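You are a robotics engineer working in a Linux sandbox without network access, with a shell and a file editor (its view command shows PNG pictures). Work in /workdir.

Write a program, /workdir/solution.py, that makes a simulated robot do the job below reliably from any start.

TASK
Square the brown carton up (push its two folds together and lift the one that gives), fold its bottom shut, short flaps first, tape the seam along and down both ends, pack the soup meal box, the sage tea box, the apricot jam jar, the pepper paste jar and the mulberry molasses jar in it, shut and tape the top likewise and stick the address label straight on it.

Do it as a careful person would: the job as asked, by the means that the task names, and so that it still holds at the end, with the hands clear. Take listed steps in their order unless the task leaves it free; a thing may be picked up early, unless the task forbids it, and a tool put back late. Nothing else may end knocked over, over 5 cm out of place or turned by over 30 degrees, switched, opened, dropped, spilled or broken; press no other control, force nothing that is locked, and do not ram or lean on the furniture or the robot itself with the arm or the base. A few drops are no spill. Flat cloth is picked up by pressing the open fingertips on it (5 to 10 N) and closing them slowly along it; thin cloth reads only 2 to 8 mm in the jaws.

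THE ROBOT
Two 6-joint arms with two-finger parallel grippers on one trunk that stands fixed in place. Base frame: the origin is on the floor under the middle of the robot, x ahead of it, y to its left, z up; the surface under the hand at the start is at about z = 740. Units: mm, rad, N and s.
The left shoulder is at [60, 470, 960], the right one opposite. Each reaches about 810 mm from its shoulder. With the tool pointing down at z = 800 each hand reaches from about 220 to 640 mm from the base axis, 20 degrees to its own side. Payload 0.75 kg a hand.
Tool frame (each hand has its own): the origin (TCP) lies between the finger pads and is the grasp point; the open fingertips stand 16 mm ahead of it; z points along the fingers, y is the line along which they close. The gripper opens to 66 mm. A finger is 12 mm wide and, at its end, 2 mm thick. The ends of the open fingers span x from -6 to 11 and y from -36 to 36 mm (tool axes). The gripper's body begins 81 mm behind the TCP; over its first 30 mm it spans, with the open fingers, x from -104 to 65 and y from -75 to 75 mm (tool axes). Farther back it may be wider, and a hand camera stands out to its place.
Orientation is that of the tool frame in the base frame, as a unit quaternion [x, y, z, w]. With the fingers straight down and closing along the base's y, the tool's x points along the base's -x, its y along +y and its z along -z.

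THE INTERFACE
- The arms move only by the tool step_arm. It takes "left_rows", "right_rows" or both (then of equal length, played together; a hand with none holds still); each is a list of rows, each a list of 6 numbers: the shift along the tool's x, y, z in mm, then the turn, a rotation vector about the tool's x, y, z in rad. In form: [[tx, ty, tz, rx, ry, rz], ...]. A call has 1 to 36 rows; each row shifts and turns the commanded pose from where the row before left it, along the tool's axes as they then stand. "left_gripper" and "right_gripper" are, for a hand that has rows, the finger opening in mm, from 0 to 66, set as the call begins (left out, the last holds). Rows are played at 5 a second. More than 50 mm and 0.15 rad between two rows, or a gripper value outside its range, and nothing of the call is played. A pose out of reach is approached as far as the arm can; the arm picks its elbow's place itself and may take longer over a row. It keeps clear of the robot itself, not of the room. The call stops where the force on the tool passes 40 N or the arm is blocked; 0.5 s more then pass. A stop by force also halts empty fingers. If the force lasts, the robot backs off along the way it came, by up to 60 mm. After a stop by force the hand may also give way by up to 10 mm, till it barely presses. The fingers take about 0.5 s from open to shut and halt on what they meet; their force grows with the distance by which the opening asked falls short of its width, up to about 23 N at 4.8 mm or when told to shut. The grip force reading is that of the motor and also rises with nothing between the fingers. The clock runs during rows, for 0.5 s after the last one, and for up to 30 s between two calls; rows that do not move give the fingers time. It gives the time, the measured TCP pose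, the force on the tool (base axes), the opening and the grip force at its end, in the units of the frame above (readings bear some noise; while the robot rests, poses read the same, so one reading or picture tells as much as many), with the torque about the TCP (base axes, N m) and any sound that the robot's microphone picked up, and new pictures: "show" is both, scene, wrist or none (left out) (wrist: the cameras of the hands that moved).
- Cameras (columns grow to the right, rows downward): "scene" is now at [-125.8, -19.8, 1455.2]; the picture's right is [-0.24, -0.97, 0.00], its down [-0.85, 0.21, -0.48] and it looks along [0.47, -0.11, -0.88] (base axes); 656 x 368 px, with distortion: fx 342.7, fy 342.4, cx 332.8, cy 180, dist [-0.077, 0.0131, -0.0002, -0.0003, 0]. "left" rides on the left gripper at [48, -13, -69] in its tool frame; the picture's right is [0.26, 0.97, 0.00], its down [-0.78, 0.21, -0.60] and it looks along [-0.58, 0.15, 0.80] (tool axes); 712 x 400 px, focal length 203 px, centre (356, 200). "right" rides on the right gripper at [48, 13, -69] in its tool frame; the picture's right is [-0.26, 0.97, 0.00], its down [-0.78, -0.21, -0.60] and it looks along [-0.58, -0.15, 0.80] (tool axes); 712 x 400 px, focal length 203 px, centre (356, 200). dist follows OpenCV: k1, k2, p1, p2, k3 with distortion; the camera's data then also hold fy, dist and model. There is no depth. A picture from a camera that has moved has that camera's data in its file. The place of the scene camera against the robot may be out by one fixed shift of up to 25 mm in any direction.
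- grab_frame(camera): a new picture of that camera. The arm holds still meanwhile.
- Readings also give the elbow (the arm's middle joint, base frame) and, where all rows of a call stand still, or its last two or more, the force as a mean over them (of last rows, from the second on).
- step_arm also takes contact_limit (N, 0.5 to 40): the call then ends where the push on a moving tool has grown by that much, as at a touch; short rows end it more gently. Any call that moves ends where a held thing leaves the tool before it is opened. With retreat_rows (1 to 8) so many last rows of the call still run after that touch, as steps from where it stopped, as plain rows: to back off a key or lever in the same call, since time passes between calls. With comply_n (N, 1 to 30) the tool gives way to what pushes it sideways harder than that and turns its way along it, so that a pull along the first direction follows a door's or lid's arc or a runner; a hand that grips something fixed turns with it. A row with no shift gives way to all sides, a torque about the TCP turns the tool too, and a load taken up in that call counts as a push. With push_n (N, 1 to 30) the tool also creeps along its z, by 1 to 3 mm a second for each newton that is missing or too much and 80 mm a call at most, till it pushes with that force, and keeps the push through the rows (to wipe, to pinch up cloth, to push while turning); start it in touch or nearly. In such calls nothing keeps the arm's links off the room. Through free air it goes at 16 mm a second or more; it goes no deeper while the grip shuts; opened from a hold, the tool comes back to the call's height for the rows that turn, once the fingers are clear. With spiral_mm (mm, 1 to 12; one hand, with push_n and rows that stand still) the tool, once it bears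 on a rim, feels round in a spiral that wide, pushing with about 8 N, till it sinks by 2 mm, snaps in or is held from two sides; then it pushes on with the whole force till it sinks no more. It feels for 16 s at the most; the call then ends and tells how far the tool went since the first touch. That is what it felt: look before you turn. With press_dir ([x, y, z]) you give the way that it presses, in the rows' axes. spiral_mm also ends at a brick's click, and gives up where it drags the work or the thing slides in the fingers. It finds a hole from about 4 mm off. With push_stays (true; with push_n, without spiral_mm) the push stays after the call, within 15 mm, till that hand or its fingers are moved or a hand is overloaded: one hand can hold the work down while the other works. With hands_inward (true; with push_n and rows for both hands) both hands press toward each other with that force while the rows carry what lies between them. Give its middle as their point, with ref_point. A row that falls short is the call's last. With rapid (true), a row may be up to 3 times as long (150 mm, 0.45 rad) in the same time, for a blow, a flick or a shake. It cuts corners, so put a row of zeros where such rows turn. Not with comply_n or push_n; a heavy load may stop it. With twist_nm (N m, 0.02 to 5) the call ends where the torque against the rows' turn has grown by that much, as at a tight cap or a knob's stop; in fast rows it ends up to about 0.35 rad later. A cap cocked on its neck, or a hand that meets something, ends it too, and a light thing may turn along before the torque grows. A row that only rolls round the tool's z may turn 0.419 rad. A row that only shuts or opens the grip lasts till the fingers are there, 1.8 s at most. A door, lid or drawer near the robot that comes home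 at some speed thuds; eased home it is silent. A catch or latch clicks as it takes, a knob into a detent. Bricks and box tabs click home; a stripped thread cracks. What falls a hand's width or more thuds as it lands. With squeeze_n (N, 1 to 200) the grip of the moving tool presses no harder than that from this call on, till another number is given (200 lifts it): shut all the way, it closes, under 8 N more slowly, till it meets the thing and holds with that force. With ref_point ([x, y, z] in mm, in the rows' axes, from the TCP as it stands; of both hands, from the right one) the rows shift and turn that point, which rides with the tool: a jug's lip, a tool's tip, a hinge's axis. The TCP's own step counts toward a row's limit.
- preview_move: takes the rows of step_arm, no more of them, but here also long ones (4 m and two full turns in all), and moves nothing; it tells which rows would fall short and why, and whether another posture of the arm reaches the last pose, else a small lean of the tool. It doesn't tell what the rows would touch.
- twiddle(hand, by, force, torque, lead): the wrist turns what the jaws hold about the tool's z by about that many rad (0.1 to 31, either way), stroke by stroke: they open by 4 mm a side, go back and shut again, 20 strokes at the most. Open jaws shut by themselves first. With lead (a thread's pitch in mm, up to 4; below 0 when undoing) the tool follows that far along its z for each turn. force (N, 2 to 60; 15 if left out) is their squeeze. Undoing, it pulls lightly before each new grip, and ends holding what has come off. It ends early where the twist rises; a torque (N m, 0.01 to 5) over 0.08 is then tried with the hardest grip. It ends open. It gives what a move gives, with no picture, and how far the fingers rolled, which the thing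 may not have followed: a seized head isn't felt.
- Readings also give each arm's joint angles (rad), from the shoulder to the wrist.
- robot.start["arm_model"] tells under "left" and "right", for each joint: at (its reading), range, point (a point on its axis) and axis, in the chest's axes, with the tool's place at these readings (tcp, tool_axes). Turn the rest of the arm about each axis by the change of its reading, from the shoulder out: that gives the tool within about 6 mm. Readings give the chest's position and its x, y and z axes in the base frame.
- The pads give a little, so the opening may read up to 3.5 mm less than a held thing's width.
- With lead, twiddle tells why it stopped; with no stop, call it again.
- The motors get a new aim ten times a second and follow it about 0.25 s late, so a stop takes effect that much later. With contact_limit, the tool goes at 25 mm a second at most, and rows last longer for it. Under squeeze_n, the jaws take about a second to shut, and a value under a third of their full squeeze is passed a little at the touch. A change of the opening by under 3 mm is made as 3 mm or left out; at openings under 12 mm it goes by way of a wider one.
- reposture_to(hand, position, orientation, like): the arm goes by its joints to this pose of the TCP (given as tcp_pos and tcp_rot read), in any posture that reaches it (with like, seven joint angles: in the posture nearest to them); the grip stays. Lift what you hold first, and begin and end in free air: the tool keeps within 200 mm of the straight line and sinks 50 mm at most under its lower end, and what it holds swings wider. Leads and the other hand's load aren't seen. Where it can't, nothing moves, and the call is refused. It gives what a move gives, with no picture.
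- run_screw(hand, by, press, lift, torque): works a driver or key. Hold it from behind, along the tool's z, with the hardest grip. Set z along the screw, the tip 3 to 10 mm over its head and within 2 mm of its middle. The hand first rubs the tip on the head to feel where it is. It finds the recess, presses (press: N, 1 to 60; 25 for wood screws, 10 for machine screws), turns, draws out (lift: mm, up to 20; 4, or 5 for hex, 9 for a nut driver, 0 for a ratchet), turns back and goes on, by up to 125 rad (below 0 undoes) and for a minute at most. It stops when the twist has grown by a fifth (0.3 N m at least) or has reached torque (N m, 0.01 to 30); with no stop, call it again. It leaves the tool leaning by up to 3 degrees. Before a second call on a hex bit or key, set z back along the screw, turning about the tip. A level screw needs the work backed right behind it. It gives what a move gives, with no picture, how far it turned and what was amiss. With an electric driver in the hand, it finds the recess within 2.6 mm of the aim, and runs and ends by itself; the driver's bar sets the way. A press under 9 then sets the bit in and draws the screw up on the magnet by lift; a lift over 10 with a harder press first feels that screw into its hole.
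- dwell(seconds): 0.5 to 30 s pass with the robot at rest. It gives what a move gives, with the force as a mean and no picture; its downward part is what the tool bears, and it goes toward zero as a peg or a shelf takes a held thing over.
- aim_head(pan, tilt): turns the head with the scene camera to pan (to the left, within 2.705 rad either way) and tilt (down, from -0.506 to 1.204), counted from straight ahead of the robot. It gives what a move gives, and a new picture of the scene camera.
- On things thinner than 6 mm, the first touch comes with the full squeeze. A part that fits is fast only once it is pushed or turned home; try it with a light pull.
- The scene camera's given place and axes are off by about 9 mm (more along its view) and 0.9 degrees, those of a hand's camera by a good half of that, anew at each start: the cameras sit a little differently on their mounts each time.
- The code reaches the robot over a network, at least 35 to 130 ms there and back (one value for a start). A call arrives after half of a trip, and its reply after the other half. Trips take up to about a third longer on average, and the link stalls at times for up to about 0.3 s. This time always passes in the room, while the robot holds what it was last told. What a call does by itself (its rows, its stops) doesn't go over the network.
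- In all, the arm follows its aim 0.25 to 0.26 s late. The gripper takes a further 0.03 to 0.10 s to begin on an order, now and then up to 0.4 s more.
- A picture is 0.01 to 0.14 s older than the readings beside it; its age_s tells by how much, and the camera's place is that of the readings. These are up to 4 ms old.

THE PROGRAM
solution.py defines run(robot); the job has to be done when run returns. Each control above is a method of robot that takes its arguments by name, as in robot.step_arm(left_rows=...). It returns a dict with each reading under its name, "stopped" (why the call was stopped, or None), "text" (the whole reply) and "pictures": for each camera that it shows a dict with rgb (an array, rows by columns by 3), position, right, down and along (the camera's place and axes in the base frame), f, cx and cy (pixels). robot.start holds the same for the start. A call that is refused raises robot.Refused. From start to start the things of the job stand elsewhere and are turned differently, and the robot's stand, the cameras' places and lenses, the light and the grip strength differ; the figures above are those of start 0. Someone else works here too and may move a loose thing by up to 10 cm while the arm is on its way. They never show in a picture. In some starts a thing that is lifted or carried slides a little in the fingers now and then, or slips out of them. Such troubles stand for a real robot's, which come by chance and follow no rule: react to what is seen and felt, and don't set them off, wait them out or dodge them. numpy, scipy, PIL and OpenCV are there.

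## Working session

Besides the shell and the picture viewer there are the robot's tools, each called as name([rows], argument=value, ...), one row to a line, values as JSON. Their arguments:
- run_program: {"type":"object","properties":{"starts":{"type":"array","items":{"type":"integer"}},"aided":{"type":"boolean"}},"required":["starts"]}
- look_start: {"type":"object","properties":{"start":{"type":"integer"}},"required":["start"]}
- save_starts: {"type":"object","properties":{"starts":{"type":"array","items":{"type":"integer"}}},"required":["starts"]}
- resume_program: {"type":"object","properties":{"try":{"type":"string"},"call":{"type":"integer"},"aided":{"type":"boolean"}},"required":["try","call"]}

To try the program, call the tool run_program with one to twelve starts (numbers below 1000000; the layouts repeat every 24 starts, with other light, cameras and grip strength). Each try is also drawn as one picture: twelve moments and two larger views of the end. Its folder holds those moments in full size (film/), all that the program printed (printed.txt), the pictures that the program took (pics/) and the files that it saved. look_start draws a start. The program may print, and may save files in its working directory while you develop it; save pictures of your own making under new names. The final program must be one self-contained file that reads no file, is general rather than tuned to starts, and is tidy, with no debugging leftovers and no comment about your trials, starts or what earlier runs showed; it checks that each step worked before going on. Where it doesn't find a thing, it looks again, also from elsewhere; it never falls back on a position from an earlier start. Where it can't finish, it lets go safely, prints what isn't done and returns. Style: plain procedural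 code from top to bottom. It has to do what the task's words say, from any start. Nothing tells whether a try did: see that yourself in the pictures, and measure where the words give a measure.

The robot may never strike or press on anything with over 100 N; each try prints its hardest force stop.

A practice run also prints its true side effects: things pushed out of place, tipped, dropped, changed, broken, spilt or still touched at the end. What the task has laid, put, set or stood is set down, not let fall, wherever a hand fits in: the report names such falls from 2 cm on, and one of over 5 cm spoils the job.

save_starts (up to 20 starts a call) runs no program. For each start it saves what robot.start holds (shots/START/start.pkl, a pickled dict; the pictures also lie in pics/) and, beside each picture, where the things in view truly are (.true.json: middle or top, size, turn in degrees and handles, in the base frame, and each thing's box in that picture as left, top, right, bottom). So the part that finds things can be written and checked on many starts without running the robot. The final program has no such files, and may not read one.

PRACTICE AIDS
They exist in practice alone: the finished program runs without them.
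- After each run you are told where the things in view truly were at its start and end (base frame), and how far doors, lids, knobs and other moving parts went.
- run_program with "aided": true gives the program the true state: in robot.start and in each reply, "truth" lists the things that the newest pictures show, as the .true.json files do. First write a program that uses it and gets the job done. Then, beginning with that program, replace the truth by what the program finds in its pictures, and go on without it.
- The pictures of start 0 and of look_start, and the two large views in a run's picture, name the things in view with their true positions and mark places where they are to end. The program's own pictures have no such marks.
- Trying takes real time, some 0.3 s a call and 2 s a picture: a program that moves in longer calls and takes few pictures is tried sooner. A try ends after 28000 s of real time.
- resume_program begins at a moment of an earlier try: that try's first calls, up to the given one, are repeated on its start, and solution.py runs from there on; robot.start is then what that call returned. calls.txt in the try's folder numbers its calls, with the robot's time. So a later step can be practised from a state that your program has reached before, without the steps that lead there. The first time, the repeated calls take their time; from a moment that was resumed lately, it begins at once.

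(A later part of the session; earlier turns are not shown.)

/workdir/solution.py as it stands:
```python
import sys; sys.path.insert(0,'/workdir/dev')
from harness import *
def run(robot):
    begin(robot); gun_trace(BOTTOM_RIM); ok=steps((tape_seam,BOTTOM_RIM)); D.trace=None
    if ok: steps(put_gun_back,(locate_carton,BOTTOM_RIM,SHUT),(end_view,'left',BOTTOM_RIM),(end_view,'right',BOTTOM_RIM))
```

```bash
cd /workdir; cat src/g_tape.py src/d_goods.py; cat dev/harness.py | head -150; cat dev/dry.py
```

```text
# ---------------------------------------------------------------- taping

# The gun's frame lies in the middle of its handle: x points to its head, z along the roller's axle.
ROLLER = vec(232, -33.5, 0)
GUN_WEIGHT = 2.9


def gun_arc(place):
    """Poses that raise the lying gun's handle till the gun, turning between the fingers, hangs on its head."""
    return [(placed(vec(8 + 235 * (1 - cos(angle)), 0, TABLE + 28 + 235 * sin(angle)), *place),
             facing(place[2], 15 + 20 * angle / 90)) for angle in range(0, 96, 5)]


def take_gun():
    for _ in range(5):
        was = state.places['tape gun']
        travel('right', backed(gun_arc(was)[0], 130))
        set_grip('right', 66)
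        place = find_gun(look('right'))
        if place is None:
            park('right')
            place = next((place for place in map(find_gun, views_from_elsewhere()) if place is not None), was)
        note_place('tape gun', place)
        if np.linalg.norm(place[:2] - was[:2]) > 20:
            continue
        arc = gun_arc(place)
        go('right', backed(arc[0], 40), step=20)
        settle('right')
        go('right', arc[0], step=8)
        set_grip('right', 0)
        if 17 < opening('right') < 28:
            state.load['right'] = GUN_WEIGHT, (0, 0, 0)
            go('right', arc[1:], step=15)
            nudge('right', (0, 0, 150), step=20)
            del state.things['tape gun']
            return
        set_grip('right', 66)
        go('right', backed(arc[0], 130))
    raise Trouble('the tape gun cannot be picked up')


def measure_gun():
    """Note how the gun sits between the fingers: the middle of its handle and its axes, in the tool."""
    def seat(x, z, pitch, lean):
        return vec(x, 0, z), rot_y(pitch - 90) @ rot_z(lean)

    def model(figures):
        middle, axes = seat(*figures)
        return [(view, position + (middle + faces @ axes.T) @ tool.T, colour) for faces, colour in parts]

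    parts = ((prism(circle(55, -24), 48) + vec(126, 24.5, 0), TAPE), (prism(circle(36, -26), 2) + vec(126, 24.5, 0), RED),
             (prism(oblong((-50, 60), (-10.5, 10.5), -14), 28), RED))
    view, (position, tool) = look('right'), pose_now('right')
    figures, share = max((fit(model, (-10, 0, pitch, 0), (2.5, 6, 6, 2), (14, 7, 4, 3)) for pitch in (10, 17, 24)),
                         key=lambda result: result[1])
    if share < 0.25:
        raise Trouble('the tape gun is not in the hand as it should be')
    state.gun = seat(*figures[:3], 0)
    state.load['right'] = GUN_WEIGHT, state.gun[0] + state.gun[1] @ vec(115, 10, 0)


def gun_aim(rim, along, height, lean, across=0, give=0, force=(0, 0)):
    """The right hand's aim that has the roller at a place by the seam, pushing to the right and up with a force.

    along counts from the carton's middle to the right, and the handle leans that way. Under load the gun
    leans by up to 8 degrees more or less than the hand: that is give.
    """
    frame, (middle, axes) = rot_z(state.carton[2]), state.gun
    turned = rot_x(-give)
    roller = turned @ (middle + axes @ ROLLER)
    tool = frame @ rot_x(lean) @ rot_y(90) @ (turned @ axes).T
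    pose = tip_at(placed(vec(across, -along, rim + height), *state.carton), tool, roller)
    return pressing('right', pose, frame @ vec(0, -force[0], force[1]), roller)


def holding_pose_on(rim, angle=90, off=6, radius=30):
    """The left hand's pose with its fingertips on the near flap."""
    return flap_aim('left', rim, NEAR, angle, radius, facing(-38, 50), off, shift=(0, 45, 0), tip=(0, 20, 16))


def lead_gun(rim, hold, *stages, step=6):
    """Move the gun while the left hand, at hold, presses the carton down and bears the push on its ends."""
    pushes = [stage[5][0] if len(stage) > 5 else 0 for stage in stages]
    state.sounds = ''
    stop = move({'right': [gun_aim(rim, *stage) for stage in stages],
                 'left': [pressing('left', hold, rot_z(state.carton[2]) @ vec(0, 0.7 * push, -22)) for push in pushes]},
                step=step, turn=0.04)
    if stop:
        raise Trouble('the tape gun has run into something')
    return state.sounds


def tape_seam(rim):
    _, angles = locate_carton(rim, vec(52, 88, 52, 88))
    travel('left', backed(holding_pose_on(rim, angles[NEAR], 25), 70))
    set_grip('left', 40)
    go('left', holding_pose_on(rim, angles[NEAR], 25), step=15)
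    hold = holding_pose_on(rim)
    go('left', [pressing('left', holding_pose_on(rim, angle), vec(0, 0, -2)) for angle in np.linspace(angles[NEAR], 90, 5)]
       + [pressing('left', hold, vec(0, 0, -22))], step=5)
    locate_carton(rim, vec(90, 90, 52, 90))
    lead_gun(rim, hold, (150, 110, 30, 25), (-100, 100, 35, 25), (-150, 70, 35, 10), (-150, 0, 24, 6), (-142, -42, 14, 6), step=22)
    lead_gun(rim, hold, (-125, -42, 12, 6, 6, (5.5, 0)))
    lead_gun(rim, hold, (-125, -4, 13, 6, 6, (5.5, 0)))
    lead_gun(rim, hold, (-134, 4, 16, 6, 2), (-134, 35, 22, 12), (-130, 76, 26, 24), (-98, 76, 26, 24),
             *((-98, 14 + 76 * cos(a), 26, 82 - 76 * sin(a)) for a in (52, 65, 78, 90)))
    lead_gun(rim, hold, (-98, 15, 26, 4, 5, (0, -7)))
    lead_gun(rim, hold, (0, 15, 26, 3, 6, (1.5, -7)), (104, 15, 44, 3, 6, (1.5, -7)))
    middle = holding_pose_on(rim, radius=90, off=9)
    go('left', [raised(hold, 12), raised(middle, 12), middle], step=8)
    hold = middle
    lead_gun(rim, hold, (104, 15, 44, 3, 6, (0, -7)))
    lead_gun(rim, hold, (108, 20, 48, 0, 2), (142, 14, 55), (140, -15, 55))
    lead_gun(rim, hold, (125, -15, 55, 0, -6, (-7, 0)))
    lead_gun(rim, hold, (125, -35, 55, 0, -6, (-7, 0)))
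    lead_gun(rim, hold, (125, -58, 55, 0, -6, (-7, 0)))
    for lean in (47, 42, 38, 34):
        if 'snap' in lead_gun(rim, hold, (125, -58, lean, 0, -6, (-6, 0))):
            break
    lead_gun(rim, hold, (150, -50, lean, 0, -3), (200, 80, 25), step=15)
    go('left', [raised(hold, 10), backed(raised(hold, 10), 70)], step=15)
    park('left')


def put_gun_back():
    """Stand the gun on its head where it lay and lower its handle."""
    place = state.places['tape gun']
    arc = gun_arc(place)[::-1]
    go('right', [raised(arc[0], 130), raised(arc[0], 30)], step=25, turn=0.06)
    go('right', arc, step=12)
    state.load['right'] = NO_LOAD
    set_grip('right', 66)
    go('right', backed(arc[-1], 120))
    note_place('tape gun', place)
    park('right')


def end_view(hand, rim):
    """A picture of the end wall on a hand's side."""
    s = SIDE[hand]
    target = placed(vec(0, 113 * s, rim - 30), *state.carton)
    poses = [looking(hand, target + vec(x, y * s, z), target, vec(0, 0, 1) + vec(0, -s, 0))
             for z in (110, 150, 200) for y in (150, 120) for x in (-30, -70)]
    pose = next(pose for pose in poses if reachable(hand, [pose]) and clearance(hull(pose)) > 15)
    travel(hand, pose)
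    set_grip(hand, 66)
    view = look(hand)
    park(hand)
    return view


# ---------------------------------------------------------------- picking and placing

def holding_pose(name, x, y, floor, yaw, pitch):
    """The hand's pose round one of the goods that stands at x, y on a floor."""
    return vec(x, y, floor + (50 if name in JARS else 20 + 16 * (cos(pitch) - 1) + 6 * abs(sin(pitch)))), facing(yaw, pitch)


def merit(hand, name, pose):
    """How much room the open hand has on its way in to a pose; negative if it cannot get there."""
    way = [backed(pose, by) for by in (0, 30, 60, 100)]
    if not reachable(hand, way + [raised(pose, 120)]):
        return -100
    joints = inverse(hand, pose)
    return min(22, *(clearance(hull(step), [name]) for step in way)) - 2 * abs(joints[3]) - abs(joints[5])


def best_grasp(hand, name, pitches):
    """The merit, yaw and pitch of the best way to take a thing."""
    x, y, yaw = state.places[name]
    return max((merit(hand, name, holding_pose(name, x, y, TABLE, turn, pitch)) - 0.15 * abs(pitch - pitches[0]), turn, pitch)
               for pitch in pitches for turn in (range(-180, 180, 15) if name in JARS else (yaw - 90, yaw + 90)))


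def other_things(name):
    return [thing for other, thing in state.things.items() if other != name]


def find_again(name):
    """Look all over the table for one of the goods that is not where it was."""
    park('left', 'right')
    for view in views_from_elsewhere():
        place = find_good(view, name, but=other_things(name))
        if place is not None:
            return note_place(name, place)
    raise Trouble(f'the {name} is nowhere to be seen')


def is_holding(hand, name):
    return abs(opening(hand) - GOODS[name][0] + 1) < 5


def pick_up(hand, name, pitches):
    """Take one of the goods off the table; tells the pitch at which it is held, or None if it cannot be had."""
    for _ in range(5):
        worth, yaw, pitch = best_grasp(hand, name, pitches)
        if worth < -5:
            return None
        was = state.places[name]
        travel(hand, backed(holding_pose(name, *was[:2], TABLE, yaw, pitch), 100))
        if opening(hand) < 64:
            set_grip(hand, 66)
        place = find_good(look(hand), name, was, other_things(name))
        if place is None:
            find_again(name)
            continue
        note_place(name, place)
        turn = 0 if name in JARS else wrap(place[2] - was[2], 180)
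        pose = holding_pose(name, *place[:2], TABLE, yaw + turn, pitch)
        if np.linalg.norm(place[:2] - was[:2]) > 20 or abs(turn) > 15 or not reachable(hand, [pose], room=0.03):
            continue
        go(hand, backed(pose, 45), step=25)
        settle(hand)
        go(hand, backed(pose, 38), step=5)
        if not go(hand, pose, step=5, contact_limit=12):
            set_grip(hand, 0)
            if is_holding(hand, name):
                state.load[hand] = 1.5 if name in JARS else 0.5, (0, 0, 0)
                return pitch
            set_grip(hand, 66)
        go(hand, backed(pose, 100), step=20)
    raise Trouble(f'the {name} cannot be picked up')


def carry(hand, name, pose):
    """Take what the hand holds to just above a pose, no higher than need be; tells if it is still held."""
    start, joints = pose_now(hand), joints_now(hand)
    load = circle(28, -50) if name in JARS else circle(48, -20)
    turn = wrap(heading(pose[1][:, 1]) - heading(start[1][:, 1]))
    for height, whole in itertools.product(range(30, 220, 15), (turn, turn - 360 * np.sign(turn))):
        way = [(vec(*(start[0] + part * (pose[0] - start[0]))[:2], start[0][2] + height), rot_z(part * whole) @ start[1])
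               for part in np.linspace(0, 1, 25)]
        way[-1] = way[-1][0], pose[1]
        if (way[-1][0][2] > pose[0][2] + 25 and reachable(hand, way, joints, 0.03)
                and min(clearance(np.vstack([hull(step, 52), step[0] + load]), [name]) for step in way) > 10):
            go(hand, way, step=25)
            return is_holding(hand, name)
    raise Trouble(f'there is no way to carry the {name}')


def set_down(hand, pose):
    """Lower what the hand holds to a pose, let go and withdraw."""
    go(hand, raised(pose, 24), step=15)
    settle(hand)
    go(hand, raised(pose, 16), step=4)
    go(hand, raised(pose, -2), step=4, contact_limit=8)
    state.load[hand] = NO_LOAD
    set_grip(hand, 62)
    go(hand, raised(state.aim[hand], 75), step=15)


def free_spots(name, xs, ys):
    """Places on the table's top for one of the goods, with the room that each has."""
    things = other_things(name) + [block(state.places[box], state.places[box][2], (62, 15), 0)
                                   for box in GOODS if box not in JARS + [name]]
    spots = []
    for x, y in itertools.product(xs, ys):
        room = min(beside(vec(x, y, 0), thing) for thing in things) - GOODS[name][1] / 2
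        if x > state.table_front + 50 and room > 8:
            spots.append((room, x, y))
    return spots


def shift_good(hand, name, xs, ys):
    """Move one of the goods to the roomiest of some places; tells if it is there now."""
    pitch = pick_up(hand, name, (0, 10, 20, 30, 40, -10, -20))
    if pitch is None:
        return False
    spots = sorted(free_spots(name, xs, ys), key=lambda spot: -min(spot[0], 45) - 0.1 * spot[2] * SIDE[hand])[:12]
    _, x, y, yaw = max((merit(hand, name, holding_pose(name, x, y, TABLE, yaw, pitch)) - 0.5 * k, x, y, yaw)
                       for k, (_, x, y) in enumerate(spots + [(0, *state.places[name][:2])]) for yaw in range(-180, 180, 30))
    pose = holding_pose(name, x, y, TABLE, yaw, pitch)
    if not carry(hand, name, pose):
        find_again(name)
        return False
    set_down(hand, pose)
    note_place(name, (x, y, yaw + 90))
    return True


def clear_goods():
    """Move the goods out of the way of the work on the carton, to where the left hand can take them."""
    for attempt in range(14):
        astray = [name for name in GOODS if state.places[name][1] < 208]
        if not astray:
            astray = [name for name in GOODS if attempt < 8 and best_grasp('left', name, packing_pitches(name))[0] < 0]
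        if not astray:
            return park('left')
        worth, name = max((best_grasp('left', name, (0, 10, 20, 30, 40))[0], name) for name in astray)
        if worth > -3:
            shift_good('left', name, range(260, 561, 20), range(215, 346, 13))
        else:
            park('left')
            shift_good('right', name, range(280, 461, 20), range(-40, 101, 20))
            park('right')
    raise Trouble('the goods cannot be moved out of the way')


def packing_pitches(name):
    return (5,) if name in JARS else (20,)
"""development only: loads src/*.py as one module, logs, checkpoints"""
import sys,glob,os,pickle,json,types,time,traceback,re
import numpy as np, cv2
np.set_printoptions(precision=1,suppress=True,linewidth=220)
def build(): return ''.join(open(f).read() for f in sorted(glob.glob('/workdir/src/*.py')))
m=types.ModuleType('main'); sys.modules['main']=m
for f in sorted(glob.glob('/workdir/src/*.py')): exec(compile(open(f).read(),f,'exec'),m.__dict__)
from main import *
D=types.SimpleNamespace(marks=[],n=0,truth={},fresh=[],verbose=False,log=None)
def T(n): return D.truth[n]
def C(n): return vec(*D.truth[n]['centre'])
def tsum():
    out=[]
    for t in D.fresh:
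        n=t['name'].replace('brown carton','C')
        if 'moves' in t:
            if abs(t['now'])>1.5: out.append(n[2:].replace('bottom flap','B').replace('top flap','T').replace(' ','').replace('wall','W').replace('front','f').replace('back','b').replace('left','l').replace('right','r')+'%d'%t['now'])
        elif n=='C': out.append('C%s y%d t%d'%([int(x) for x in t['centre']],t['yaw'],t['tilt']))
    return ' '.join(sorted(out))
def say(*a):
    print(*a); D.log.write(' '.join(map(str,a))+'\n')
def note(*a): D.log.write(' '.join(map(str,a))+'\n')
class Proxy:
    def __init__(s,r): s.r=r; s.start=r.start; s.Refused=r.Refused
    def __getattr__(s,name):
        def f(**k):
            who=[x.name for x in traceback.extract_stack()[:-1] if '/src/' in x.filename and x.name not in('call','move','go','<lambda>')]
            D.n+=1
            try: r=getattr(s.r,name)(**k)
            except s.r.Refused as e: D.n-=1; note('#%d REFUSED'%D.n,who,str(e)[:200]); raise
            if r.get('truth') is not None and r.get('pictures'):
                D.fresh=r['truth']; D.truth.update({t['name']:t for t in r['truth']})
            rd=r if 'time_s' in r else state.reply
            for c,p in (r.get('pictures') or {}).items():
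                cv2.imwrite(f'im/{D.n:03d}{c[0]}.png',p['rgb'][:,:,::-1])
                pickle.dump(dict(data={a:b for a,b in p.items() if a!='rgb'},read={a:b for a,b in rd.items() if a not in('pictures','truth','arm_model')},truth=r.get('truth'),known=dict(D.truth),errors=state.errors,things=state.things,gains=state.gains),open(f'im/{D.n:03d}{c[0]}.pkl','wb'))
            line='#%d %s'%(D.n,'.'.join(who[-2:]) or name)
            for h in SIDE:
                if h+'_rows' in k or k.get('hand')==h:
                    p=forward(h,np.delete(rd[h+'_joint angles'],2)+state.errors[h][:6])[0]
                    line+=' %s%s F%s w%.0f'%(h[0],p.round().astype(int),np.round(rd[h+'_ft_force']).astype(int),rd[h+'_gripper_width'])
            line+=''.join(' '+l for l in r['text'].split('\n') if l.startswith('heard'))
            if r.get('stopped'): line+=' STOP '+str(r['stopped'])[:70]
            if r.get('pictures'): line+=' '+tsum()
            odd=r.get('stopped') and 'as much as was asked' not in r['text']
            (say if odd or (D.verbose and name!='dwell') else note)(line)
            return r
        return f
def checkpoint(name):
    d={k:v for k,v in vars(state).items() if k not in('robot','reply')}
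    pickle.dump(dict(state=d,n=D.n,truth=D.truth,t=state.reply['time_s'],q=np.r_[joint_readings('left'),joint_readings('right')]),open('st/%04d.pkl'%D.n,'wb'))
    note('== %s: call %d'%(name,D.n)); D.marks.append('%s %d'%(name,D.n))
def begin(robot,verbose=False):
    os.makedirs('im',exist_ok=True); os.makedirs('st',exist_ok=True); D.log=open('log.txt','w',buffering=1); D.verbose=verbose
    m.start_up(Proxy(robot)); D.n=0
    D.truth={t['name']:t for t in robot.start.get('truth') or []}
    if robot.start['time_s']>0:
        q=np.r_[joint_readings('left'),joint_readings('right')]
        for f in sorted(glob.glob('/workdir/runs/*/st/*.pkl'),reverse=True):
            if int(f.split('/')[3][:3])<79: continue
            s=pickle.load(open(f,'rb'))
            if abs(s['t']-robot.start['time_s'])<0.6 and np.abs(s['q']-q).max()<0.01:
                vars(state).update(s['state']); D.n=s['n']; D.truth=s['truth']
                L=[l.split() for l in open(f.split('/st/')[0]+'/calls.txt') if l[0].isdigit()]
                D.n=int(min(L,key=lambda l:abs(float(l[1])-robot.start['time_s'])+0.001*abs(int(l[0])-s['n']))[0]); return
        raise SystemExit('no checkpoint')
def steps(*fs):
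    for f in fs:
        f,*a=f if isinstance(f,tuple) else (f,)
        t=time.process_time()
        try: f(*a)
        except Exception as e:
            say('FAILED',f.__name__,repr(e),[(x.name,x.lineno) for x in traceback.extract_tb(e.__traceback__)][1:]); checkpoint('failed'); look(); print(' | '.join(D.marks)); return False
        checkpoint(f.__name__)
    print(' | '.join(D.marks)); return True
def away():
    state.robot.r.aim_head(pan=2.6,tilt=-0.4)
def load(f):
    """offline: a saved picture as a view"""
    d=pickle.load(open(f[:-4]+'.pkl','rb')); name={'s':'scene','l':'left','r':'right'}[f[-5]]
    class R:
        def grab_frame(s,camera): return dict(d['read'],pictures={name:dict(d['data'],rgb=cv2.imread(f)[:,:,::-1])})
        def dwell(s,**k): return d['read']
    state.robot=R(); state.reply=d['read']; state.errors=d['errors']; state.things=d['things']; D.truth=d['known']; D.fresh=d['truth'] or []
    if d.get('gains'): state.gains=dict(d['gains'])
    elif getattr(D,'dir',None)!=os.path.dirname(f): state.gains={}
    D.dir=os.path.dirname(f)
    return look(name)
def bgr(v): return np.uint8(np.clip(v.shot.rgb[:,:,::-1],0,255)).copy()
def sheet(ims,cols,scale=1,name='/workdir/tmp/m.png'):
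    ims=[cv2.resize(i,None,fx=scale,fy=scale,interpolation=cv2.INTER_AREA if scale<1 else cv2.INTER_CUBIC) for i in ims]
    H,Wd=max(i.shape[0] for i in ims),max(i.shape[1] for i in ims); ims=[np.pad(i,((0,H-i.shape[0]),(0,Wd-i.shape[1]),(0,0))) for i in ims]
    ims+=[ims[0]*0]*(-len(ims)%cols); cv2.imwrite(name,np.vstack([np.hstack(ims[i:i+cols]) for i in range(0,len(ims),cols)]))
def dots(im,v,P,col=(0,255,255),s=1):
    for u in project(v,np.reshape(P,(-1,3)))*s:
        if 0<=u[0]<im.shape[1] and 0<=u[1]<im.shape[0]: im[int(u[1]),int(u[0])]=col
def pics(run,pat='*'): return sorted(glob.glob('/workdir/runs/%s/im/%s.png'%(run,pat)))
def terr():
    """errors of the noted places against the truth"""
    out=[]
    for n,p in state.places.items():
        k={'flat carton':'brown carton','tape gun':'red tape gun','label':'address label'}.get(n,n)
        if k not in D.truth: continue
        t=T(k); c=vec(*(t['handles'][0] if 'gun' in k else t['centre'])); e=p[:2]-c[:2]
        a=wrap(p[2]-t['yaw']-(90 if n in('flat carton','label') else 0),180)
        out.append('%s(%.0f,%.0f%s)'%(n[:4],*e,'' if 'jar' in n else ',%.0f'%a))
    return ' '.join(out)

_move=m.move
def _logged(ways,**k):
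    r=_move(ways,**k)
    note('      lag',*[(pose_now(h)[0]-state.aim[h][0]).round().astype(int) for h in ways])
    if getattr(D,'trace',None): D.trace(ways)
    return r
m.move=move=_logged

def cerr():
    """the noted carton place against the truth"""
    F={t['name'][13:]:t for t in D.fresh if t['name'].startswith('brown carton ')}
    if 'inside' in F and D.truth['brown carton'] in D.fresh:
        t=D.truth['brown carton']; c=vec(*(F['inside']['top'] if t['tilt']>45 else t['centre']))
        return 'cerr %s'%np.round([*(state.carton[:2]-c[:2]),wrap(state.carton[2]-t['yaw']-90,180)],1)
    return 'cerr ?'
_locate=m.locate_carton
def _loc(*a,**k):
    r=_locate(*a,**k); note('      carton',state.carton.round(),'skew %.0f'%r[0],r[1].round(),cerr()); return r
m.locate_carton=locate_carton=_loc

def gun_truth():
    """gun frame at the handle's middle, in the tool, from the truth"""
    t=T('red tape gun'); p,R=pose_now('right')
    hc=R.T@(vec(*t['handles'][0])-p); d=unit(R.T@(vec(*t['centre'])-vec(*t['handles'][0])))
    y=vec(0,1,0); z=unit(np.cross(d,y)); n=np.cross(z,d); a=np.arctan2(17,90.7)
    x=d*np.cos(a)-n*np.sin(a); G=np.column_stack([x,np.cross(z,x),z])
    return hc,G
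def gun_say():
    if not any(t['name']=='red tape gun' for t in D.fresh): return 'no gun'
    h,G=gun_truth(); return 'gun %s pitch %.1f give %.1f roller %s'%(h.round(1),np.degrees(np.arctan2(G[0,0],G[2,0])),np.degrees(np.arcsin(G[1,0])),(h+G@ROLLER).round())

def gun_trace(rim):
    def f(ways):
        if len(ways)<2: return
        heard=[l for l in state.reply['text'].split('\n') if l.startswith('heard')]; w=opening('right'); rp=state.reply
        look()
        out='#%d T%.2f L%.0f %s'%(D.n,rp['right_ft_torque'][0],rp['left_ft_force'][2],' '.join(heard))
        if any(t['name']=='red tape gun' for t in D.fresh):
            h,G=gun_truth(); p,R=pose_now('right'); Z=rot_z(state.carton[2]); o=Z.T@(p+R@(h+G@ROLLER)-vec(*state.carton[:2],rim)); a=(Z.T@R@G)[:,0]
            out+=' u%.0f z%.0f x%.0f lean%.0f give%.0f pitch%.0f'%(-o[1],o[2],o[0],np.degrees(np.arctan2(a[1],-a[2])),-np.degrees(np.arcsin(G[1,0])),np.degrees(np.arctan2(G[0,0],G[2,0])))
        say(out,' '.join(tsum().split()[:4]) if 'C[' in tsum() else '')
    D.trace=f
"""development only: runs motion code on an ideal robot from a checkpoint, to catch reach errors"""
from harness import *
import harness
class Fake:
    class Refused(Exception): pass
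    def __init__(s,q): s.q={'left':q[:6].copy(),'right':q[6:].copy()}; s.w={'left':66,'right':66}; s.n=0; s.worst={}
    def reply(s):
        r=dict(time_s=0,stopped=None,text='')
        for h in SIDE:
            p,R=forward(h,s.q[h]); r.update({h+'_joint angles':np.insert(s.q[h],2,0),h+'_tcp_pos':p,h+'_tcp_rot':Rotation.from_matrix(R).as_quat(),h+'_gripper_width':s.w[h],h+'_ft_force':np.zeros(3)})
        return r
    def see(s,h):
        who=[x.name for x in traceback.extract_stack() if '/src/' in x.filename][0]
        q=s.q[h]+state.errors[h][:6]; P=forward(h,q); k=(who,h); w=s.worst.setdefault(k,[0,9,999])
        w[:]=max(w[0],np.linalg.norm(P[0]-HAND*P[1][:,2]-shoulder(h))),min(w[1],joint_room(s.q[h])),min(w[2],clearance(hull(P,s.w[h]),['carton']))
    def step_arm(s,**k):
        s.n+=1
        for h in SIDE:
            if h+'_gripper' in k: s.w[h]=max(k[h+'_gripper'],s.held.get(h,0)) if hasattr(s,'held') else k[h+'_gripper']
            p,R=state.order[h]
            for r in k.get(h+'_rows',[]):
                assert np.linalg.norm(r[:3])<=50 and np.linalg.norm(r[3:])<=0.15,('row too long',r)
                p,R=p+R@r[:3],R@matrix_of(r[3:]); q=inverse(h,(p,R),s.q[h])
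                if q is None: print('order out of reach',h,p); continue
                s.q[h]=q; s.see(h)
        return s.reply()
    def reposture_to(s,hand,like,**k): s.n+=1; s.q[hand]=np.delete(like,2); s.see(hand); return s.reply()
    def __getattr__(s,n):
        if n=='held': raise AttributeError
        return lambda **k:s.reply()
def start(path,**stubs):
    s=pickle.load(open(path,'rb')); state.sounds=''; vars(state).update(s['state']); state.robot=Fake(s['q']); state.reply=state.robot.reply()
    D.log=open('/dev/null','w'); m.look=lambda *a:None; m.settle=lambda *a,**k:None
    m.locate_carton=lambda rim,upper=OPEN,*a,**k:(0,upper)
    for k,v in stubs.items(): setattr(m,k,v)
def run(*fs):
    for f in fs:
        f,*a=f if isinstance(f,tuple) else (f,)
        try: f(*a)
        except Exception as e: print('FAILED',f.__name__,repr(e),[(x.name,x.lineno) for x in traceback.extract_tb(e.__traceback__)][1:]); break
    print(state.robot.n,'calls',' | '.join('%s %s reach %.0f room %.2f clear %.0f'%(*k,*w) for k,w in state.robot.worst.items())); state.robot.worst={}
```

```bash
cd /workdir; grep -n "^def " dev/job.py; sed -n '/^def roll/,/^def [a-qs-z]/p' dev/job.py | head -70; cat tmp/d1.py; ls runs/101_start0/st
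```

```text
2:def shiftgood(n,to,z,fix=(0,0),yaw=None):
17:def drag(to):
23:def theta():
28:def square(slide=60):
54:def cstate():
58:def sq_pose(h,c,Z,beta,phi,half):
61:def both(c,Z,beta,phi,half): return {h:sq_pose(h,c,Z,beta,phi,half) for h in SIDE}
62:def bothway(lst,**kw): return move(left=[p['left'] for p in lst],right=[p['right'] for p in lst],**kw)
63:def cz(z=917):
66:def takegun(p0=15,p1=35):
76:def sidehold(c,Z,along,across,z,yaw=-20,pitch=55): return tip(c+Z@V(across,along,z),Z@ori(yaw,pitch))
77:def cz(z=917):
94:def putgun(home,p0=15,p1=35):
101:def flip_pose(h,c,Z,beta,phi,half,roll0=0):
106:def rollover(xe=400,ye=-190):
122:def standup(H,Z,to,zh):
134:def topframe():
137:def flaparc(c,Z,side,a,r,R,along=0):
def rollover(xe=400,ye=-190):
    c,Z=cz(888); G=c+Z@V(-48,0,0); y0=np.arctan2(Z[1,0],Z[0,0])
    def P(G,psi,F,half=113.5,yaw=y0,b=84):
        Y=rz(yaw); return {h:pressed(h,flip_pose(h,G,Y,b,35+psi,half,0),Y@V(0,-SIDE[h]*F,0)) for h in SIDE}
    for h in SIDE: one(h,jpath(h,P(G+V(0,0,130),0,0,170,b=60)[h]),grip=36)
    bothway([P(G,0,0,145)],step=20)
    bothway([P(G,0,0),P(G,0,12)],step=5,show='scene')
    way=[]
    for psi in range(0,91,10):
        t=np.radians(psi); k=np.sin(t)
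        way.append(P(V(*(G[:2]*(1-k)+V(xe,ye)*k),740+25+148*np.cos(t)+126*np.sin(t)),psi,12,yaw=y0*(1-k)))
    bothway(way[:5],step=10,astep=.07,show='scene'); bothway(way[5:],step=10,astep=.07,show='scene')
    E=V(xe,ye,860)
    bothway([P(E,90,12,yaw=0)],step=6,show='scene')
    bothway([P(E,90,0,yaw=0),P(E,90,0,150,yaw=0)],step=6)
    bothway([P(E+V(0,0,140),90,0,190,yaw=0,b=60)],show='scene')
def standup(H,Z,to,zh):
import sys; sys.path.insert(0,'/workdir/dev')
from dry import *
for c in ((357,-182,0),(375,-200,5),(345,-185,-5),(357,-172,0)):
    start('/workdir/runs/093_start0/st/0262.pkl'); state.carton=vec(*c); run((tape_seam,BOTTOM_RIM))
0335.pkl
0341.pkl
0342.pkl
0347.pkl
0352.pkl
```

```bash
cd /workdir; cat src/b_see.py src/c_survey.py
```

```text
# ---------------------------------------------------------------- cameras

TABLE_COLOUR = vec(120, 145, 110)
EDGE_LOSS = 0.5  # pixels by which a thing's colour ends inside its shaded edge


def camera(shot):
    """A picture with its camera's true place, by the calibration in force."""
    if shot.name == 'scene':
        errors = state.errors['scene']
        position, axes, zoom = shot.position + errors[:3], matrix_of(errors[3:6]) @ shot.axes, 1 + errors[6]
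    else:
        errors = state.errors[shot.name]
        read, true = forward(shot.name, shot.joints), forward(shot.name, shot.joints + errors[:6])
        position = true[0] + true[1] @ (read[1].T @ (shot.position - read[0]) + errors[6:9])
        axes, zoom = true[1] @ matrix_of(errors[9:]) @ read[1].T @ shot.axes, 1
    return SimpleNamespace(shot=shot, position=position, axes=axes, focal=shot.focal * zoom)


def look(name='scene'):
    """Take a picture, with its colours brought to a standard light."""
    if name != 'scene':
        call('dwell', seconds=0.5)
    data = call('grab_frame', camera=name)['pictures'][name]
    view = camera(SimpleNamespace(
        name=name, rgb=cv2.GaussianBlur(np.float32(data['rgb']), (0, 0), 0.7),
        joints=None if name == 'scene' else joint_readings(name),
        position=vec(*data['position']), axes=np.column_stack([data['right'], data['down'], data['along']]),
        focal=vec(data['f'], data.get('fy', data['f'])), centre=vec(data['cx'], data['cy']),
        lens=data.get('dist', (0, 0))[:2]))
    if name not in state.gains:
        state.gains[name] = np.float32(TABLE_COLOUR / table_colour(view))
    view.shot.rgb *= state.gains[name]
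    return view


def table_colour(view):
    spots = np.stack(np.meshgrid(range(300, 620, 8), range(-650, 330, 8), [TABLE]), -1)[:, :, 0]
    rgb = colours(view, project(view, spots)).reshape(-1, 3)
    rgb = rgb[rgb[:, 1] > 0.55 * np.percentile(rgb[:, 1], 90)]
    green = rgb[:, 1] / (rgb[:, 0] + 1)
    return np.median(rgb[green > np.percentile(green, 90) - 0.1], axis=0)


def bulge(view, flat):
    square = np.minimum((flat ** 2).sum(-1, keepdims=True), 3)
    return 1 + square * (view.shot.lens[0] + square * view.shot.lens[1])


def project(view, points):
    local = (points - view.position) @ view.axes
    flat = local[..., :2] / np.maximum(local[..., 2:], 5)
    return flat * bulge(view, flat) * view.focal + view.shot.centre


def on_level(view, pixels, height):
    """Where the rays through these pixels meet a level plane."""
    flat = seen = (pixels - view.shot.centre) / view.focal
    for _ in range(8):
        flat = seen / bulge(view, flat)
    rays = flat @ view.axes[:, :2].T + view.axes[:, 2]
    return view.position + rays * (height - view.position[2]) / np.minimum(rays[..., 2:], -1e-3)


def colours(view, pixels):
    """The colours at a two-dimensional array of pixels; black outside the picture."""
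    return cv2.remap(view.shot.rgb, np.float32(pixels - 0.5), None, cv2.INTER_LINEAR)


def looking(hand, eye, target, up):
    """The pose that has a hand's camera at eye and shows the target beyond the fingertips."""
    s = SIDE[hand]
    along = unit(vec(-0.38, 0.10 * s, 0.92))
    right = unit(np.cross(vec(-0.78, 0.21 * s, -0.60), along))
    ahead = unit(target - eye)
    across = unit(np.cross(up, ahead))
    axes = np.column_stack([across, np.cross(ahead, across), ahead]) @ np.vstack([right, np.cross(along, right), along])
    return eye - axes @ vec(48, -13 * s, -69), axes


# ---------------------------------------------------------------- finding things

def paint(red=(-1, 1), blue=(-1, 1), bright=(0, 9999), contrast=(1, 1, 1)):
    """A class of colours, and the blend of channels in which it stands out from the table."""
    return SimpleNamespace(low=vec(red[0], blue[0], bright[0]), high=vec(red[1], blue[1], bright[1]),
                           contrast=vec(*contrast))


CARD = paint((0.015, 0.10), (-0.175, -0.06), (130, 700), (1, -0.83, 0))
GOLD = paint((0, 0.10), (-0.4, -0.18), contrast=(1, 0, -1.1))
RED = paint((0.21, 1), contrast=(1, -0.83, 0))
TAPE = paint((0.09, 0.2), (-0.4, -0.12), contrast=(1, -0.83, 0))
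CREAM = paint((-0.03, 0.025), (-0.125, -0.055), (280, 9999), (1, -0.83, 0))
SAGE = paint((-0.12, -0.02), (-0.4, -0.125), contrast=(0, 0.76, -1))
WHITE = paint((-0.045, 0.02), (-0.075, 0.05), (470, 9999))
PAPER = paint((-0.05, 0.03), (-0.06, 0.05), (430, 9999))
BLACK = paint((-0.05, 0.04), (-0.05, 0.08), (0, 330))
GREEN = paint((-0.1, -0.045), (-0.125, -0.05), (200, 700))


def shows(rgb, colour):
    total = rgb.sum(-1)
    tint = np.stack([(rgb[..., 0] - rgb[..., 1]) / (total + 20), (rgb[..., 2] - rgb[..., 1]) / (total + 20), total], -1)
    return ((tint >= colour.low) & (tint <= colour.high)).all(-1)


def plan(view, height, middle=(450, -130), reach=(300, 680)):
    """The picture as a map of a level plane, 2 mm to a cell: the cells' places and their colours."""
    x, y = (np.arange(m - r, m + r + 1, 2) for m, r in zip(middle, reach))
    places = np.stack(np.meshgrid(x, y, [height], indexing='ij'), -1)[:, :, 0]
    return places, colours(view, project(view, places))


def best_place(places, worth, size, yaws):
    """Where an oblong covers the most worth and has the least around it: (x, y, yaw) and the score."""
    radius = int(np.hypot(*size) / 4) + 6
    cells = 2.0 * np.stack(np.mgrid[-radius:radius + 1, -radius:radius + 1], -1)
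    best = None, -np.inf
    for yaw in yaws:
        outside = (np.abs(cells @ rot_z(yaw)[:2, :2]) - vec(*size) / 2).max(-1)
        core, rim = outside < 0, (outside > 2) & (outside < 10)
        kernel = np.float32(core / core.sum() - 0.5 * rim / rim.sum())
        score = cv2.filter2D(np.float32(worth), -1, kernel, borderType=cv2.BORDER_CONSTANT)
        cell = np.unravel_index(score.argmax(), score.shape)
        if score[cell] > best[1]:
            best = vec(*places[cell][:2], yaw), score[cell]
    return best


def oblong(x, y, z):
    """A level face from the spans of x and y."""
    return np.array([(x[0], y[0], z), (x[1], y[0], z), (x[1], y[1], z), (x[0], y[1], z)], float)


def prism(base, height):
    """The faces of an upright solid over a convex ring of points."""
    up, ring = vec(0, 0, height), np.vstack([base, base[:1]])
    sides = [(a, b, b + up, a + up) for a, b in itertools.pairwise(ring)]
    return np.array(sides + [ring[[0, k, k + 1, k + 2]] + up for k in range(1, len(base) - 1, 2)])


def circle(radius, z):
    return np.array([(radius * cos(a), radius * sin(a), z) for a in range(0, 360, 20)])


def placed(faces, x, y, yaw=0):
    return faces @ rot_z(yaw).T + vec(x, y, 0)


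def silhouette(view, faces, scale=1):
    cover = np.zeros(scale * np.array(view.shot.rgb.shape[:2]), np.uint8)
    for face in project(view, faces):
        cv2.fillConvexPoly(cover, np.int32(np.clip(scale * face, -20000, 20000)), 1)
    return cover


def outline(view, faces):
    """Points on the outline that these faces have in a picture, as blends of their corners."""
    corners, cover = faces.reshape(-1, 3), silhouette(view, faces, 4)
    blends, ways = [], []
    for a in range(len(corners)):
        b = a + 1 if a % 4 < 3 else a - 3
        count = max(1, int(np.linalg.norm(corners[b] - corners[a]) / 8))
        for part in (np.arange(count) + 0.5) / count:
            blends.append(np.bincount([a, b], [1 - part, part], len(corners)))
            ways.append(corners[b] - corners[a])
    blends = np.array(blends)
    points = blends @ corners
    pixels = project(view, points)
    normals = unit(project(view, points + 0.01 * np.array(ways)) - pixels + 1e-9)[:, ::-1] * vec(1, -1)
    sides = np.float32(4 * (pixels[:, None] + 0.6 * np.stack([normals, -normals], 1)))
    covered = np.int8(cv2.remap(cover, sides, None, cv2.INTER_NEAREST))
    outward = covered[:, 1] - covered[:, 0]
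    keep = (outward != 0) & ((points - view.position) @ view.axes[:, 2] > 30)
    return blends[keep], pixels[keep], (normals * outward[:, None])[keep]


def find_edges(view, faces, colour, reach):
    """Look across an outline for where the thing's colour ends; what the robot hides is left out."""
    blends, pixels, outward = outline(view, faces)
    if not len(pixels):
        return SimpleNamespace(blends=blends, pixels=pixels, outward=outward, in_sight=0)
    steps = np.arange(-reach - 3, reach + 4)
    grid = pixels[:, None] + outward[:, None] * steps[:, None]
    rgb = np.mean([colours(view, grid + k * outward[:, None, ::-1] * vec(1, -1)) for k in (-1, 0, 1)], 0)
    level, inside, hidden = rgb @ colour.contrast, shows(rgb, colour), shows(rgb, BLACK)
    drop = level[:, 2:-4] - level[:, 4:-2]
    within, beyond = inside[:, :-6] | inside[:, 1:-5], ~(inside | hidden)[:, 6:]
    score = drop * within * beyond * (1 - 0.3 * np.abs(steps[3:-3]) / reach)
    rows, best = np.arange(len(pixels)), np.clip(score.argmax(1), 1, 2 * reach - 1)
    before, peak, after = (drop[rows, best + k] for k in (-1, 0, 1))
    offset = best - reach + np.clip(0.5 * (before - after) / np.minimum(before - 2 * peak + after, -1e-3), -1, 1)
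    found = score[rows, best] > 4
    return SimpleNamespace(blends=blends[found], pixels=(pixels + outward * (offset[:, None] + EDGE_LOSS))[found],
                           outward=outward[found], in_sight=(found | ~hidden.any(1)).sum())


def fit(model, guess, spread, reaches):
    """Adjust a model's figures till its outlines lie on the pictures' edges.

    model(figures) gives a list of (view, faces, colour); spread tells how far each figure may be from
    its guess. The result is the figures and the share of the outlines in sight that lies on an edge.
    """
    figures, spread = vec(*guess), vec(*spread)
    for reach in reaches:
        edges = [find_edges(*part, reach) for part in model(figures)]

        def misses(trial):
            return np.concatenate([((project(view, edge.blends @ faces.reshape(-1, 3)) - edge.pixels) * edge.outward).sum(1)
                                   for (view, faces, _), edge in zip(model(trial), edges)])

        for _ in range(2):
            miss = misses(figures)
            slopes = np.array([misses(figures + 1e-3 * step) - miss for step in np.diag(spread)]) * 1e3
            weighted = slopes / (1 + (4 * miss / reach) ** 2) / max(1, 0.2 * reach) ** 2
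            figures = figures - spread * np.linalg.solve(weighted @ slopes.T + np.eye(len(spread)),
                                                         weighted @ miss + (figures - guess) / spread)
    return figures, (np.abs(misses(figures)) < 0.6 * reach).sum() / max(12, sum(edge.in_sight for edge in edges))


# ---------------------------------------------------------------- survey and calibration

# The flat carton about the middle of its lower long wall; its folds lie at y = 110 and y = -260.
FLAT = np.concatenate([prism(oblong((-127.5, 127.5), (-108, 111), TABLE + 1), 3.5),
                       prism(oblong((-127.5, 127.5), (-261, -42), TABLE + 9.5), 3.5),
                       [oblong((-124, 124), (-42, 111), TABLE + 9) + np.outer((3, 3, -2.5, -2.5), (0, 0, 1))],
                       [oblong((-124, 124), (-261, -108), TABLE + 4) + np.outer((3.5, 3.5, -3, -3), (0, 0, 1))]])
# The red parts of the lying tape gun about the middle of its handle.
GUN = np.concatenate([prism(oblong((-64, 65), (-12.5, 8.5), TABLE + 16), 27.5),
                      prism(circle(36, TABLE + 52.5) + vec(126, 25, 0), 3)])
LABEL = np.array([oblong((-57.5, 57.5), (-38.5, 38.5), TABLE + 75)])
LID = prism(circle(26, TABLE + 50), 11)
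GOODS = {'soup meal box': (52, 85, 28), 'sage tea box': (50, 80, 26), 'apricot jam jar': (52, 52, 61),
         'pepper paste jar': (52, 52, 61), 'mulberry molasses jar': (52, 52, 61)}
JARS = [name for name in GOODS if 'jar' in name]


def shape_of(name):
    """The faces and the colour by which a thing is measured."""
    if name in JARS:
        return LID, GOLD
    if name in GOODS:
        width, length, height = GOODS[name]
        box = prism(oblong((-width / 2, width / 2), (-length / 2, length / 2), TABLE), height)
        return box, SAGE if 'tea' in name else CREAM
    return {'flat carton': (FLAT, CARD), 'tape gun': (GUN, RED), 'label': (LABEL, PAPER)}[name]


def measure(view, name, guess):
    """x, y and yaw of a thing that is roughly at guess; None if its outline is not there."""
    faces, colour = shape_of(name)
    place, share = fit(lambda f: [(view, placed(faces, *f), colour)], guess, (12, 12, 0.1 if name in JARS else 8),
                       (5, 4, 3) if view.shot.name == 'scene' and name in GOODS else (14, 7, 3))
    return place if share > 0.3 else None


def find_flat_carton(view):
    places, rgb = plan(view, TABLE + 8)
    (x, y, yaw), score = best_place(places, shows(rgb, CARD), (254, 372), range(-60, 61, 5))
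    return measure(view, 'flat carton', (x - 75 * sin(yaw), y + 75 * cos(yaw), yaw)) if score > 0.4 else None


def find_gun(view):
    places, rgb = plan(view, TABLE + 40)
    guess, score = best_place(places, shows(rgb, RED), (130, 26), range(-60, 61, 5))
    return measure(view, 'tape gun', guess) if score > 0.4 else None


def find_label(view):
    places, rgb = plan(view, TABLE + 75, (560, 80), (160, 300))
    paper = cv2.morphologyEx(np.uint8(shows(rgb, PAPER)), cv2.MORPH_CLOSE, np.ones((7, 7)))
    guess, score = best_place(places, paper - 1.0 * shows(rgb, BLACK), (114, 76), range(-60, 61, 5))
    return measure(view, 'label', guess) if score > 0.7 else None


def find_leaflet(view):
    """The room behind the foot of the stand-up leaflet."""
    places, rgb = plan(view, TABLE, (720, -130), (190, 600))
    paper = cv2.morphologyEx(np.uint8(shows(rgb, PAPER)), cv2.MORPH_CLOSE, np.ones((9, 25))) > 0
    foot = paper[10:] & ~paper[:-10] & np.roll(paper, -30, 0)[10:]
    (x, y, yaw), _ = best_place(places[10:], foot, (20, 280), range(-40, 41, 4))
    return block((x + 60 * cos(yaw), y + 60 * sin(yaw)), yaw, (70, 165), TABLE + 230)


def find_good(view, name, near=None, but=()):
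    """x, y and yaw of a box, or of any jar, that stands on the table outside the blocks in but; or None."""
    size = GOODS[name]
    level = TABLE + (size[2] - 2 if name in JARS else size[2] / 2 + 4)
    places, rgb = plan(view, level, *([(450, 120), (220, 320)] if near is None else [near[:2], (140, 140)]))
    if name in JARS:
        worth = 1.0 * shows(rgb, GOLD)
    else:
        sage = shows(rgb, SAGE)
        by_sage = cv2.blur(np.float32(sage), (23, 23)) > 0.07
        worth = 1.0 * (sage | shows(rgb, CREAM) | shows(rgb, WHITE)) * (by_sage if 'tea' in name else ~by_sage)
    worth[places[..., 0] < state.table_front + 10] = 0
    for thing in but:
        worth[beside(places, thing) < 0] = 0
    guess, score = best_place(places, worth, size[:2], [0] if name in JARS else range(-90, 90, 10))
    return measure(view, name, guess) if score > 0.35 else None


def jar_tint(view, place):
    """How much redder and yellower than grey the filling of a jar is."""
    toward = heading(view.position[:2] - place[:2])
    spots = [[vec(*place[:2], TABLE + z) + 25 * rot_z(toward + a)[:, 0] for a in range(-60, 61, 8)] for z in range(8, 44, 3)]
    red, green, blue = colours(view, project(view, np.array(spots))).reshape(-1, 3).T
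    tints = np.column_stack([red - green, green - blue]) / (red + green + blue + 20)[:, None]
    return tints[np.argsort(tints @ vec(1, -0.6))[-15:]].mean(0)


def note_place(name, place):
    """Enter where a thing stands, and the room that it takes."""
    state.places[name] = x, y, yaw = place = vec(*place)
    if name in GOODS:
        state.things[name] = block(place, yaw, vec(*GOODS[name][:2]) / 2, TABLE + GOODS[name][2])
    else:
        middle, half, top = {'flat carton': ((0, -75), (128, 187), 14), 'tape gun': ((90, 17), (155, 63), 58),
                             'label': ((15, 0), (72, 60), 76)}[name]
        state.things[name] = block(placed(vec(*middle, 0), x, y, yaw), yaw, half, TABLE + top)


def views_from_elsewhere():
    """A picture from the head, and then more from other places for as long as they are asked for."""
    yield look()
    for pan, tilt in ((0.1, 0.9), (-0.55, 0.9), (-0.25, 0.93)):
        call('aim_head', pan=pan, tilt=tilt)
        yield look()
    for hand, y in (('left', 250), ('left', 20), ('right', -450)):
        travel(hand, looking(hand, vec(340, y + 60 * SIDE[hand], 1060), vec(460, y, TABLE), vec(1, 0, 0)))
        view = look(hand)
        park(hand)
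        yield view


def survey():
    """Find the carton, the gun, the label and the goods."""
    finders = {'flat carton': find_flat_carton, 'tape gun': find_gun, 'label': find_label}
    for view in views_from_elsewhere():
        if 'leaflet' not in state.things:
            state.things['leaflet'] = find_leaflet(view)
            places, rgb = plan(view, TABLE, (300, -100), (150, 350))
            state.table_front = places[np.argmax(shows(rgb, GREEN).mean(1) > 0.25), 0, 0]
        for name in [*finders, *JARS, 'sage tea box', 'soup meal box']:
            if name not in state.places:
                known = [thing for other, thing in state.things.items() if other != 'unknown']
                place = finders[name](view) if name in finders else find_good(view, name, but=known)
                if place is not None:
                    note_place(name, place)
        missing = [name for name in [*finders, *GOODS] if name not in state.places]
        if not missing:
            break
    else:
        raise Trouble(f'the {missing[0]} is nowhere to be seen')
    del state.things['unknown']
    jars = sorted((state.places[name] for name in JARS), key=lambda place: jar_tint(view, place)[0])
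    jars[1:] = sorted(jars[1:], key=lambda place: heading(jar_tint(view, place)))
    for name, place in zip(reversed(JARS), jars):
        note_place(name, place)


def viewpoints(hand, target, count):
    """Postures that show the target to a hand's camera and differ as much as they can."""
    choices = []
    for x, y, z, up in itertools.product(range(230, 500, 60), range(-560, 261, 80), (930, 1000, 1070), range(0, 360, 45)):
        distance = np.linalg.norm(vec(x, y, z) - target)
        if distance < min(2 * (z - TABLE), 420 + 40 * SIDE[hand]):
            pose = looking(hand, vec(x, y, z), target, rot_z(up)[:, 0])
            joints, points = inverse(hand, pose), hull(pose)
            if (joint_room(joints) > 0.25 and joints[4] > 0.4 and abs(joints[3]) < 1.5
                    and points[:, 2].min() > TABLE + 140 and 150 < points[:, 0].min() and points[:, 0].max() < 560):
                choices.append(joints)
    chosen = choices[:1]
    while len(chosen) < count:
        gaps = np.linalg.norm((np.array(choices)[:, None] - chosen) * vec(2, 2, 2, 1.5, 2, 0.7), axis=2)
        chosen.append(choices[gaps.min(1).argmax()])
    return sorted(chosen, key=lambda joints: joints[5])


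def calibrate():
    """Work out how the arms' readings and the cameras' given places are off, from views of the flat carton."""
    for view in views_from_elsewhere():
        place = find_flat_carton(view)
        if place is not None:
            break
    else:
        raise Trouble('the carton is nowhere to be seen')
    shots = [view.shot]
    for hand in SIDE:
        for joints in viewpoints(hand, placed(vec(0, -75, TABLE), *place), 7):
            travel(hand, forward(hand, joints))
            shots.append(look(hand).shot)
        park(hand)
    share = fit_errors(shots, place)
    for hand in SIDE:
        state.aim[hand] = pose_now(hand)
    return share


def fit_errors(shots, place):
    """Adjust the joints' zeros and the cameras' mounts till all pictures show the flat carton in one place."""
    def model(figures):
        state.errors = dict(zip(('scene', 'left', 'right'), np.split(figures[3:], (7, 19))))
        return [(camera(shot), placed(FLAT, *figures[:3]), CARD) for shot in shots]

    arm = (0.02, 0.015, 0.015, 0.05, 0.035, 0.035, 4, 4, 5, 0.006, 0.006, 0.006)
    figures, share = fit(model, (*place, *np.zeros(31)), (25, 25, 3, 10, 10, 12, 0.01, 0.01, 0.01, 0.015, *arm, *arm),
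                         (36, 20, 10, 5, 3, 3))
    model(figures)
    return share
```

```bash
cd /workdir; sed -n '101,105p;134,140p' dev/job.py; cat lg | head -20; cat tmp/v.py
```

```text
def flip_pose(h,c,Z,beta,phi,half,roll0=0):
    s=SIDE[h]
    R=Z@ry(np.radians(phi))@ori(-90*s,90,roll0)
    R=Rot.from_rotvec(Z@V(1,0,0)*s*np.radians(90-beta)).as_matrix()@R
    return tip(c+Z@V(0,s*half,0),R)
def topframe():
    c,y=cstate(); c[2]=841; y=y*np.sign(y[1])
    return c,rz(np.arctan2(-y[0],y[1]))
def flaparc(c,Z,side,a,r,R,along=0):
    """side: unit vector from the middle to the wall; a: the flap's angle inward from upright"""
    n=V(*side,0); t=np.radians(a); half=112 if side[1] else 77
    return tip(c+Z@(n*(half-r*np.sin(t))+V(0,0,r*np.cos(t)-(3 if side[1] else 0))+V(abs(n[1]),abs(n[0]),0)*along),Z@R)
#!/bin/bash
# lg run [from-mark [to-mark]]: part of a run's log, lags joined to their lines
f=$(ls -d /workdir/runs/$1*|head -1)/log.txt
if [ -z "$2" ]; then cat $f; else sed -n "/== $2/,/== ${3:-zzzz}/p" $f; fi | sed -z 's/\n      lag/ lag/g; s/  */ /g; s/\[ /[/g; s/STOP stopped in row/STOP/g; s/ (\(left\|right\) hand): the force on the tool changed by as[a-z ]*/ touch /g; s/\n#[0-9]* [a-z_.<>]*look C/ => C/g' | grep -v "look$\|travel.swing\|set_grip\|settle" | sed 's/^\(#[0-9]*\) [a-z_]*\./\1 /' | sed "s/ [blr]W[0-9]*//g" | cut -c1-${W:-190}
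import sys; sys.path.insert(0,'/workdir/dev')
from harness import *
# v.py run cols scale x0 x1 y0 y1 n n n
a=sys.argv; cols,sc=int(a[2]),float(a[3]); x0,x1,y0,y1=map(int,a[4:8]); ims=[]
for n in a[8:]:
    f=pics(a[1]+'*',n+('s' if n.isdigit() else ''))[0]; im=cv2.imread(f)
    im=im[y0:y1,x0:x1].copy() if f[-5]=='s' else cv2.resize(im,(x1-x0,y1-y0),interpolation=cv2.INTER_AREA)
    cv2.putText(im,n,(2,10),0,0.35,(255,255,255)); ims.append(im)
sheet(ims,cols,sc)
```

```bash
cd /workdir; grep -l flaparc runs/*/solution.py runs/*/*.py 2>/dev/null | sort -u | tail -8; f=$(grep -l flaparc runs/*/*.py | sort -u | tail -40); for x in $f; do if grep -q "42" $x; then echo $x; fi; done | tail -3; ls runs/101_start0 | head -20
```

```text
runs/073_start0/solution.py
runs/074_start0/solution.py
runs/074_start0/solution.py
calls.txt
film
film.png
im
log.txt
pics
printed.txt
solution.py
st
```

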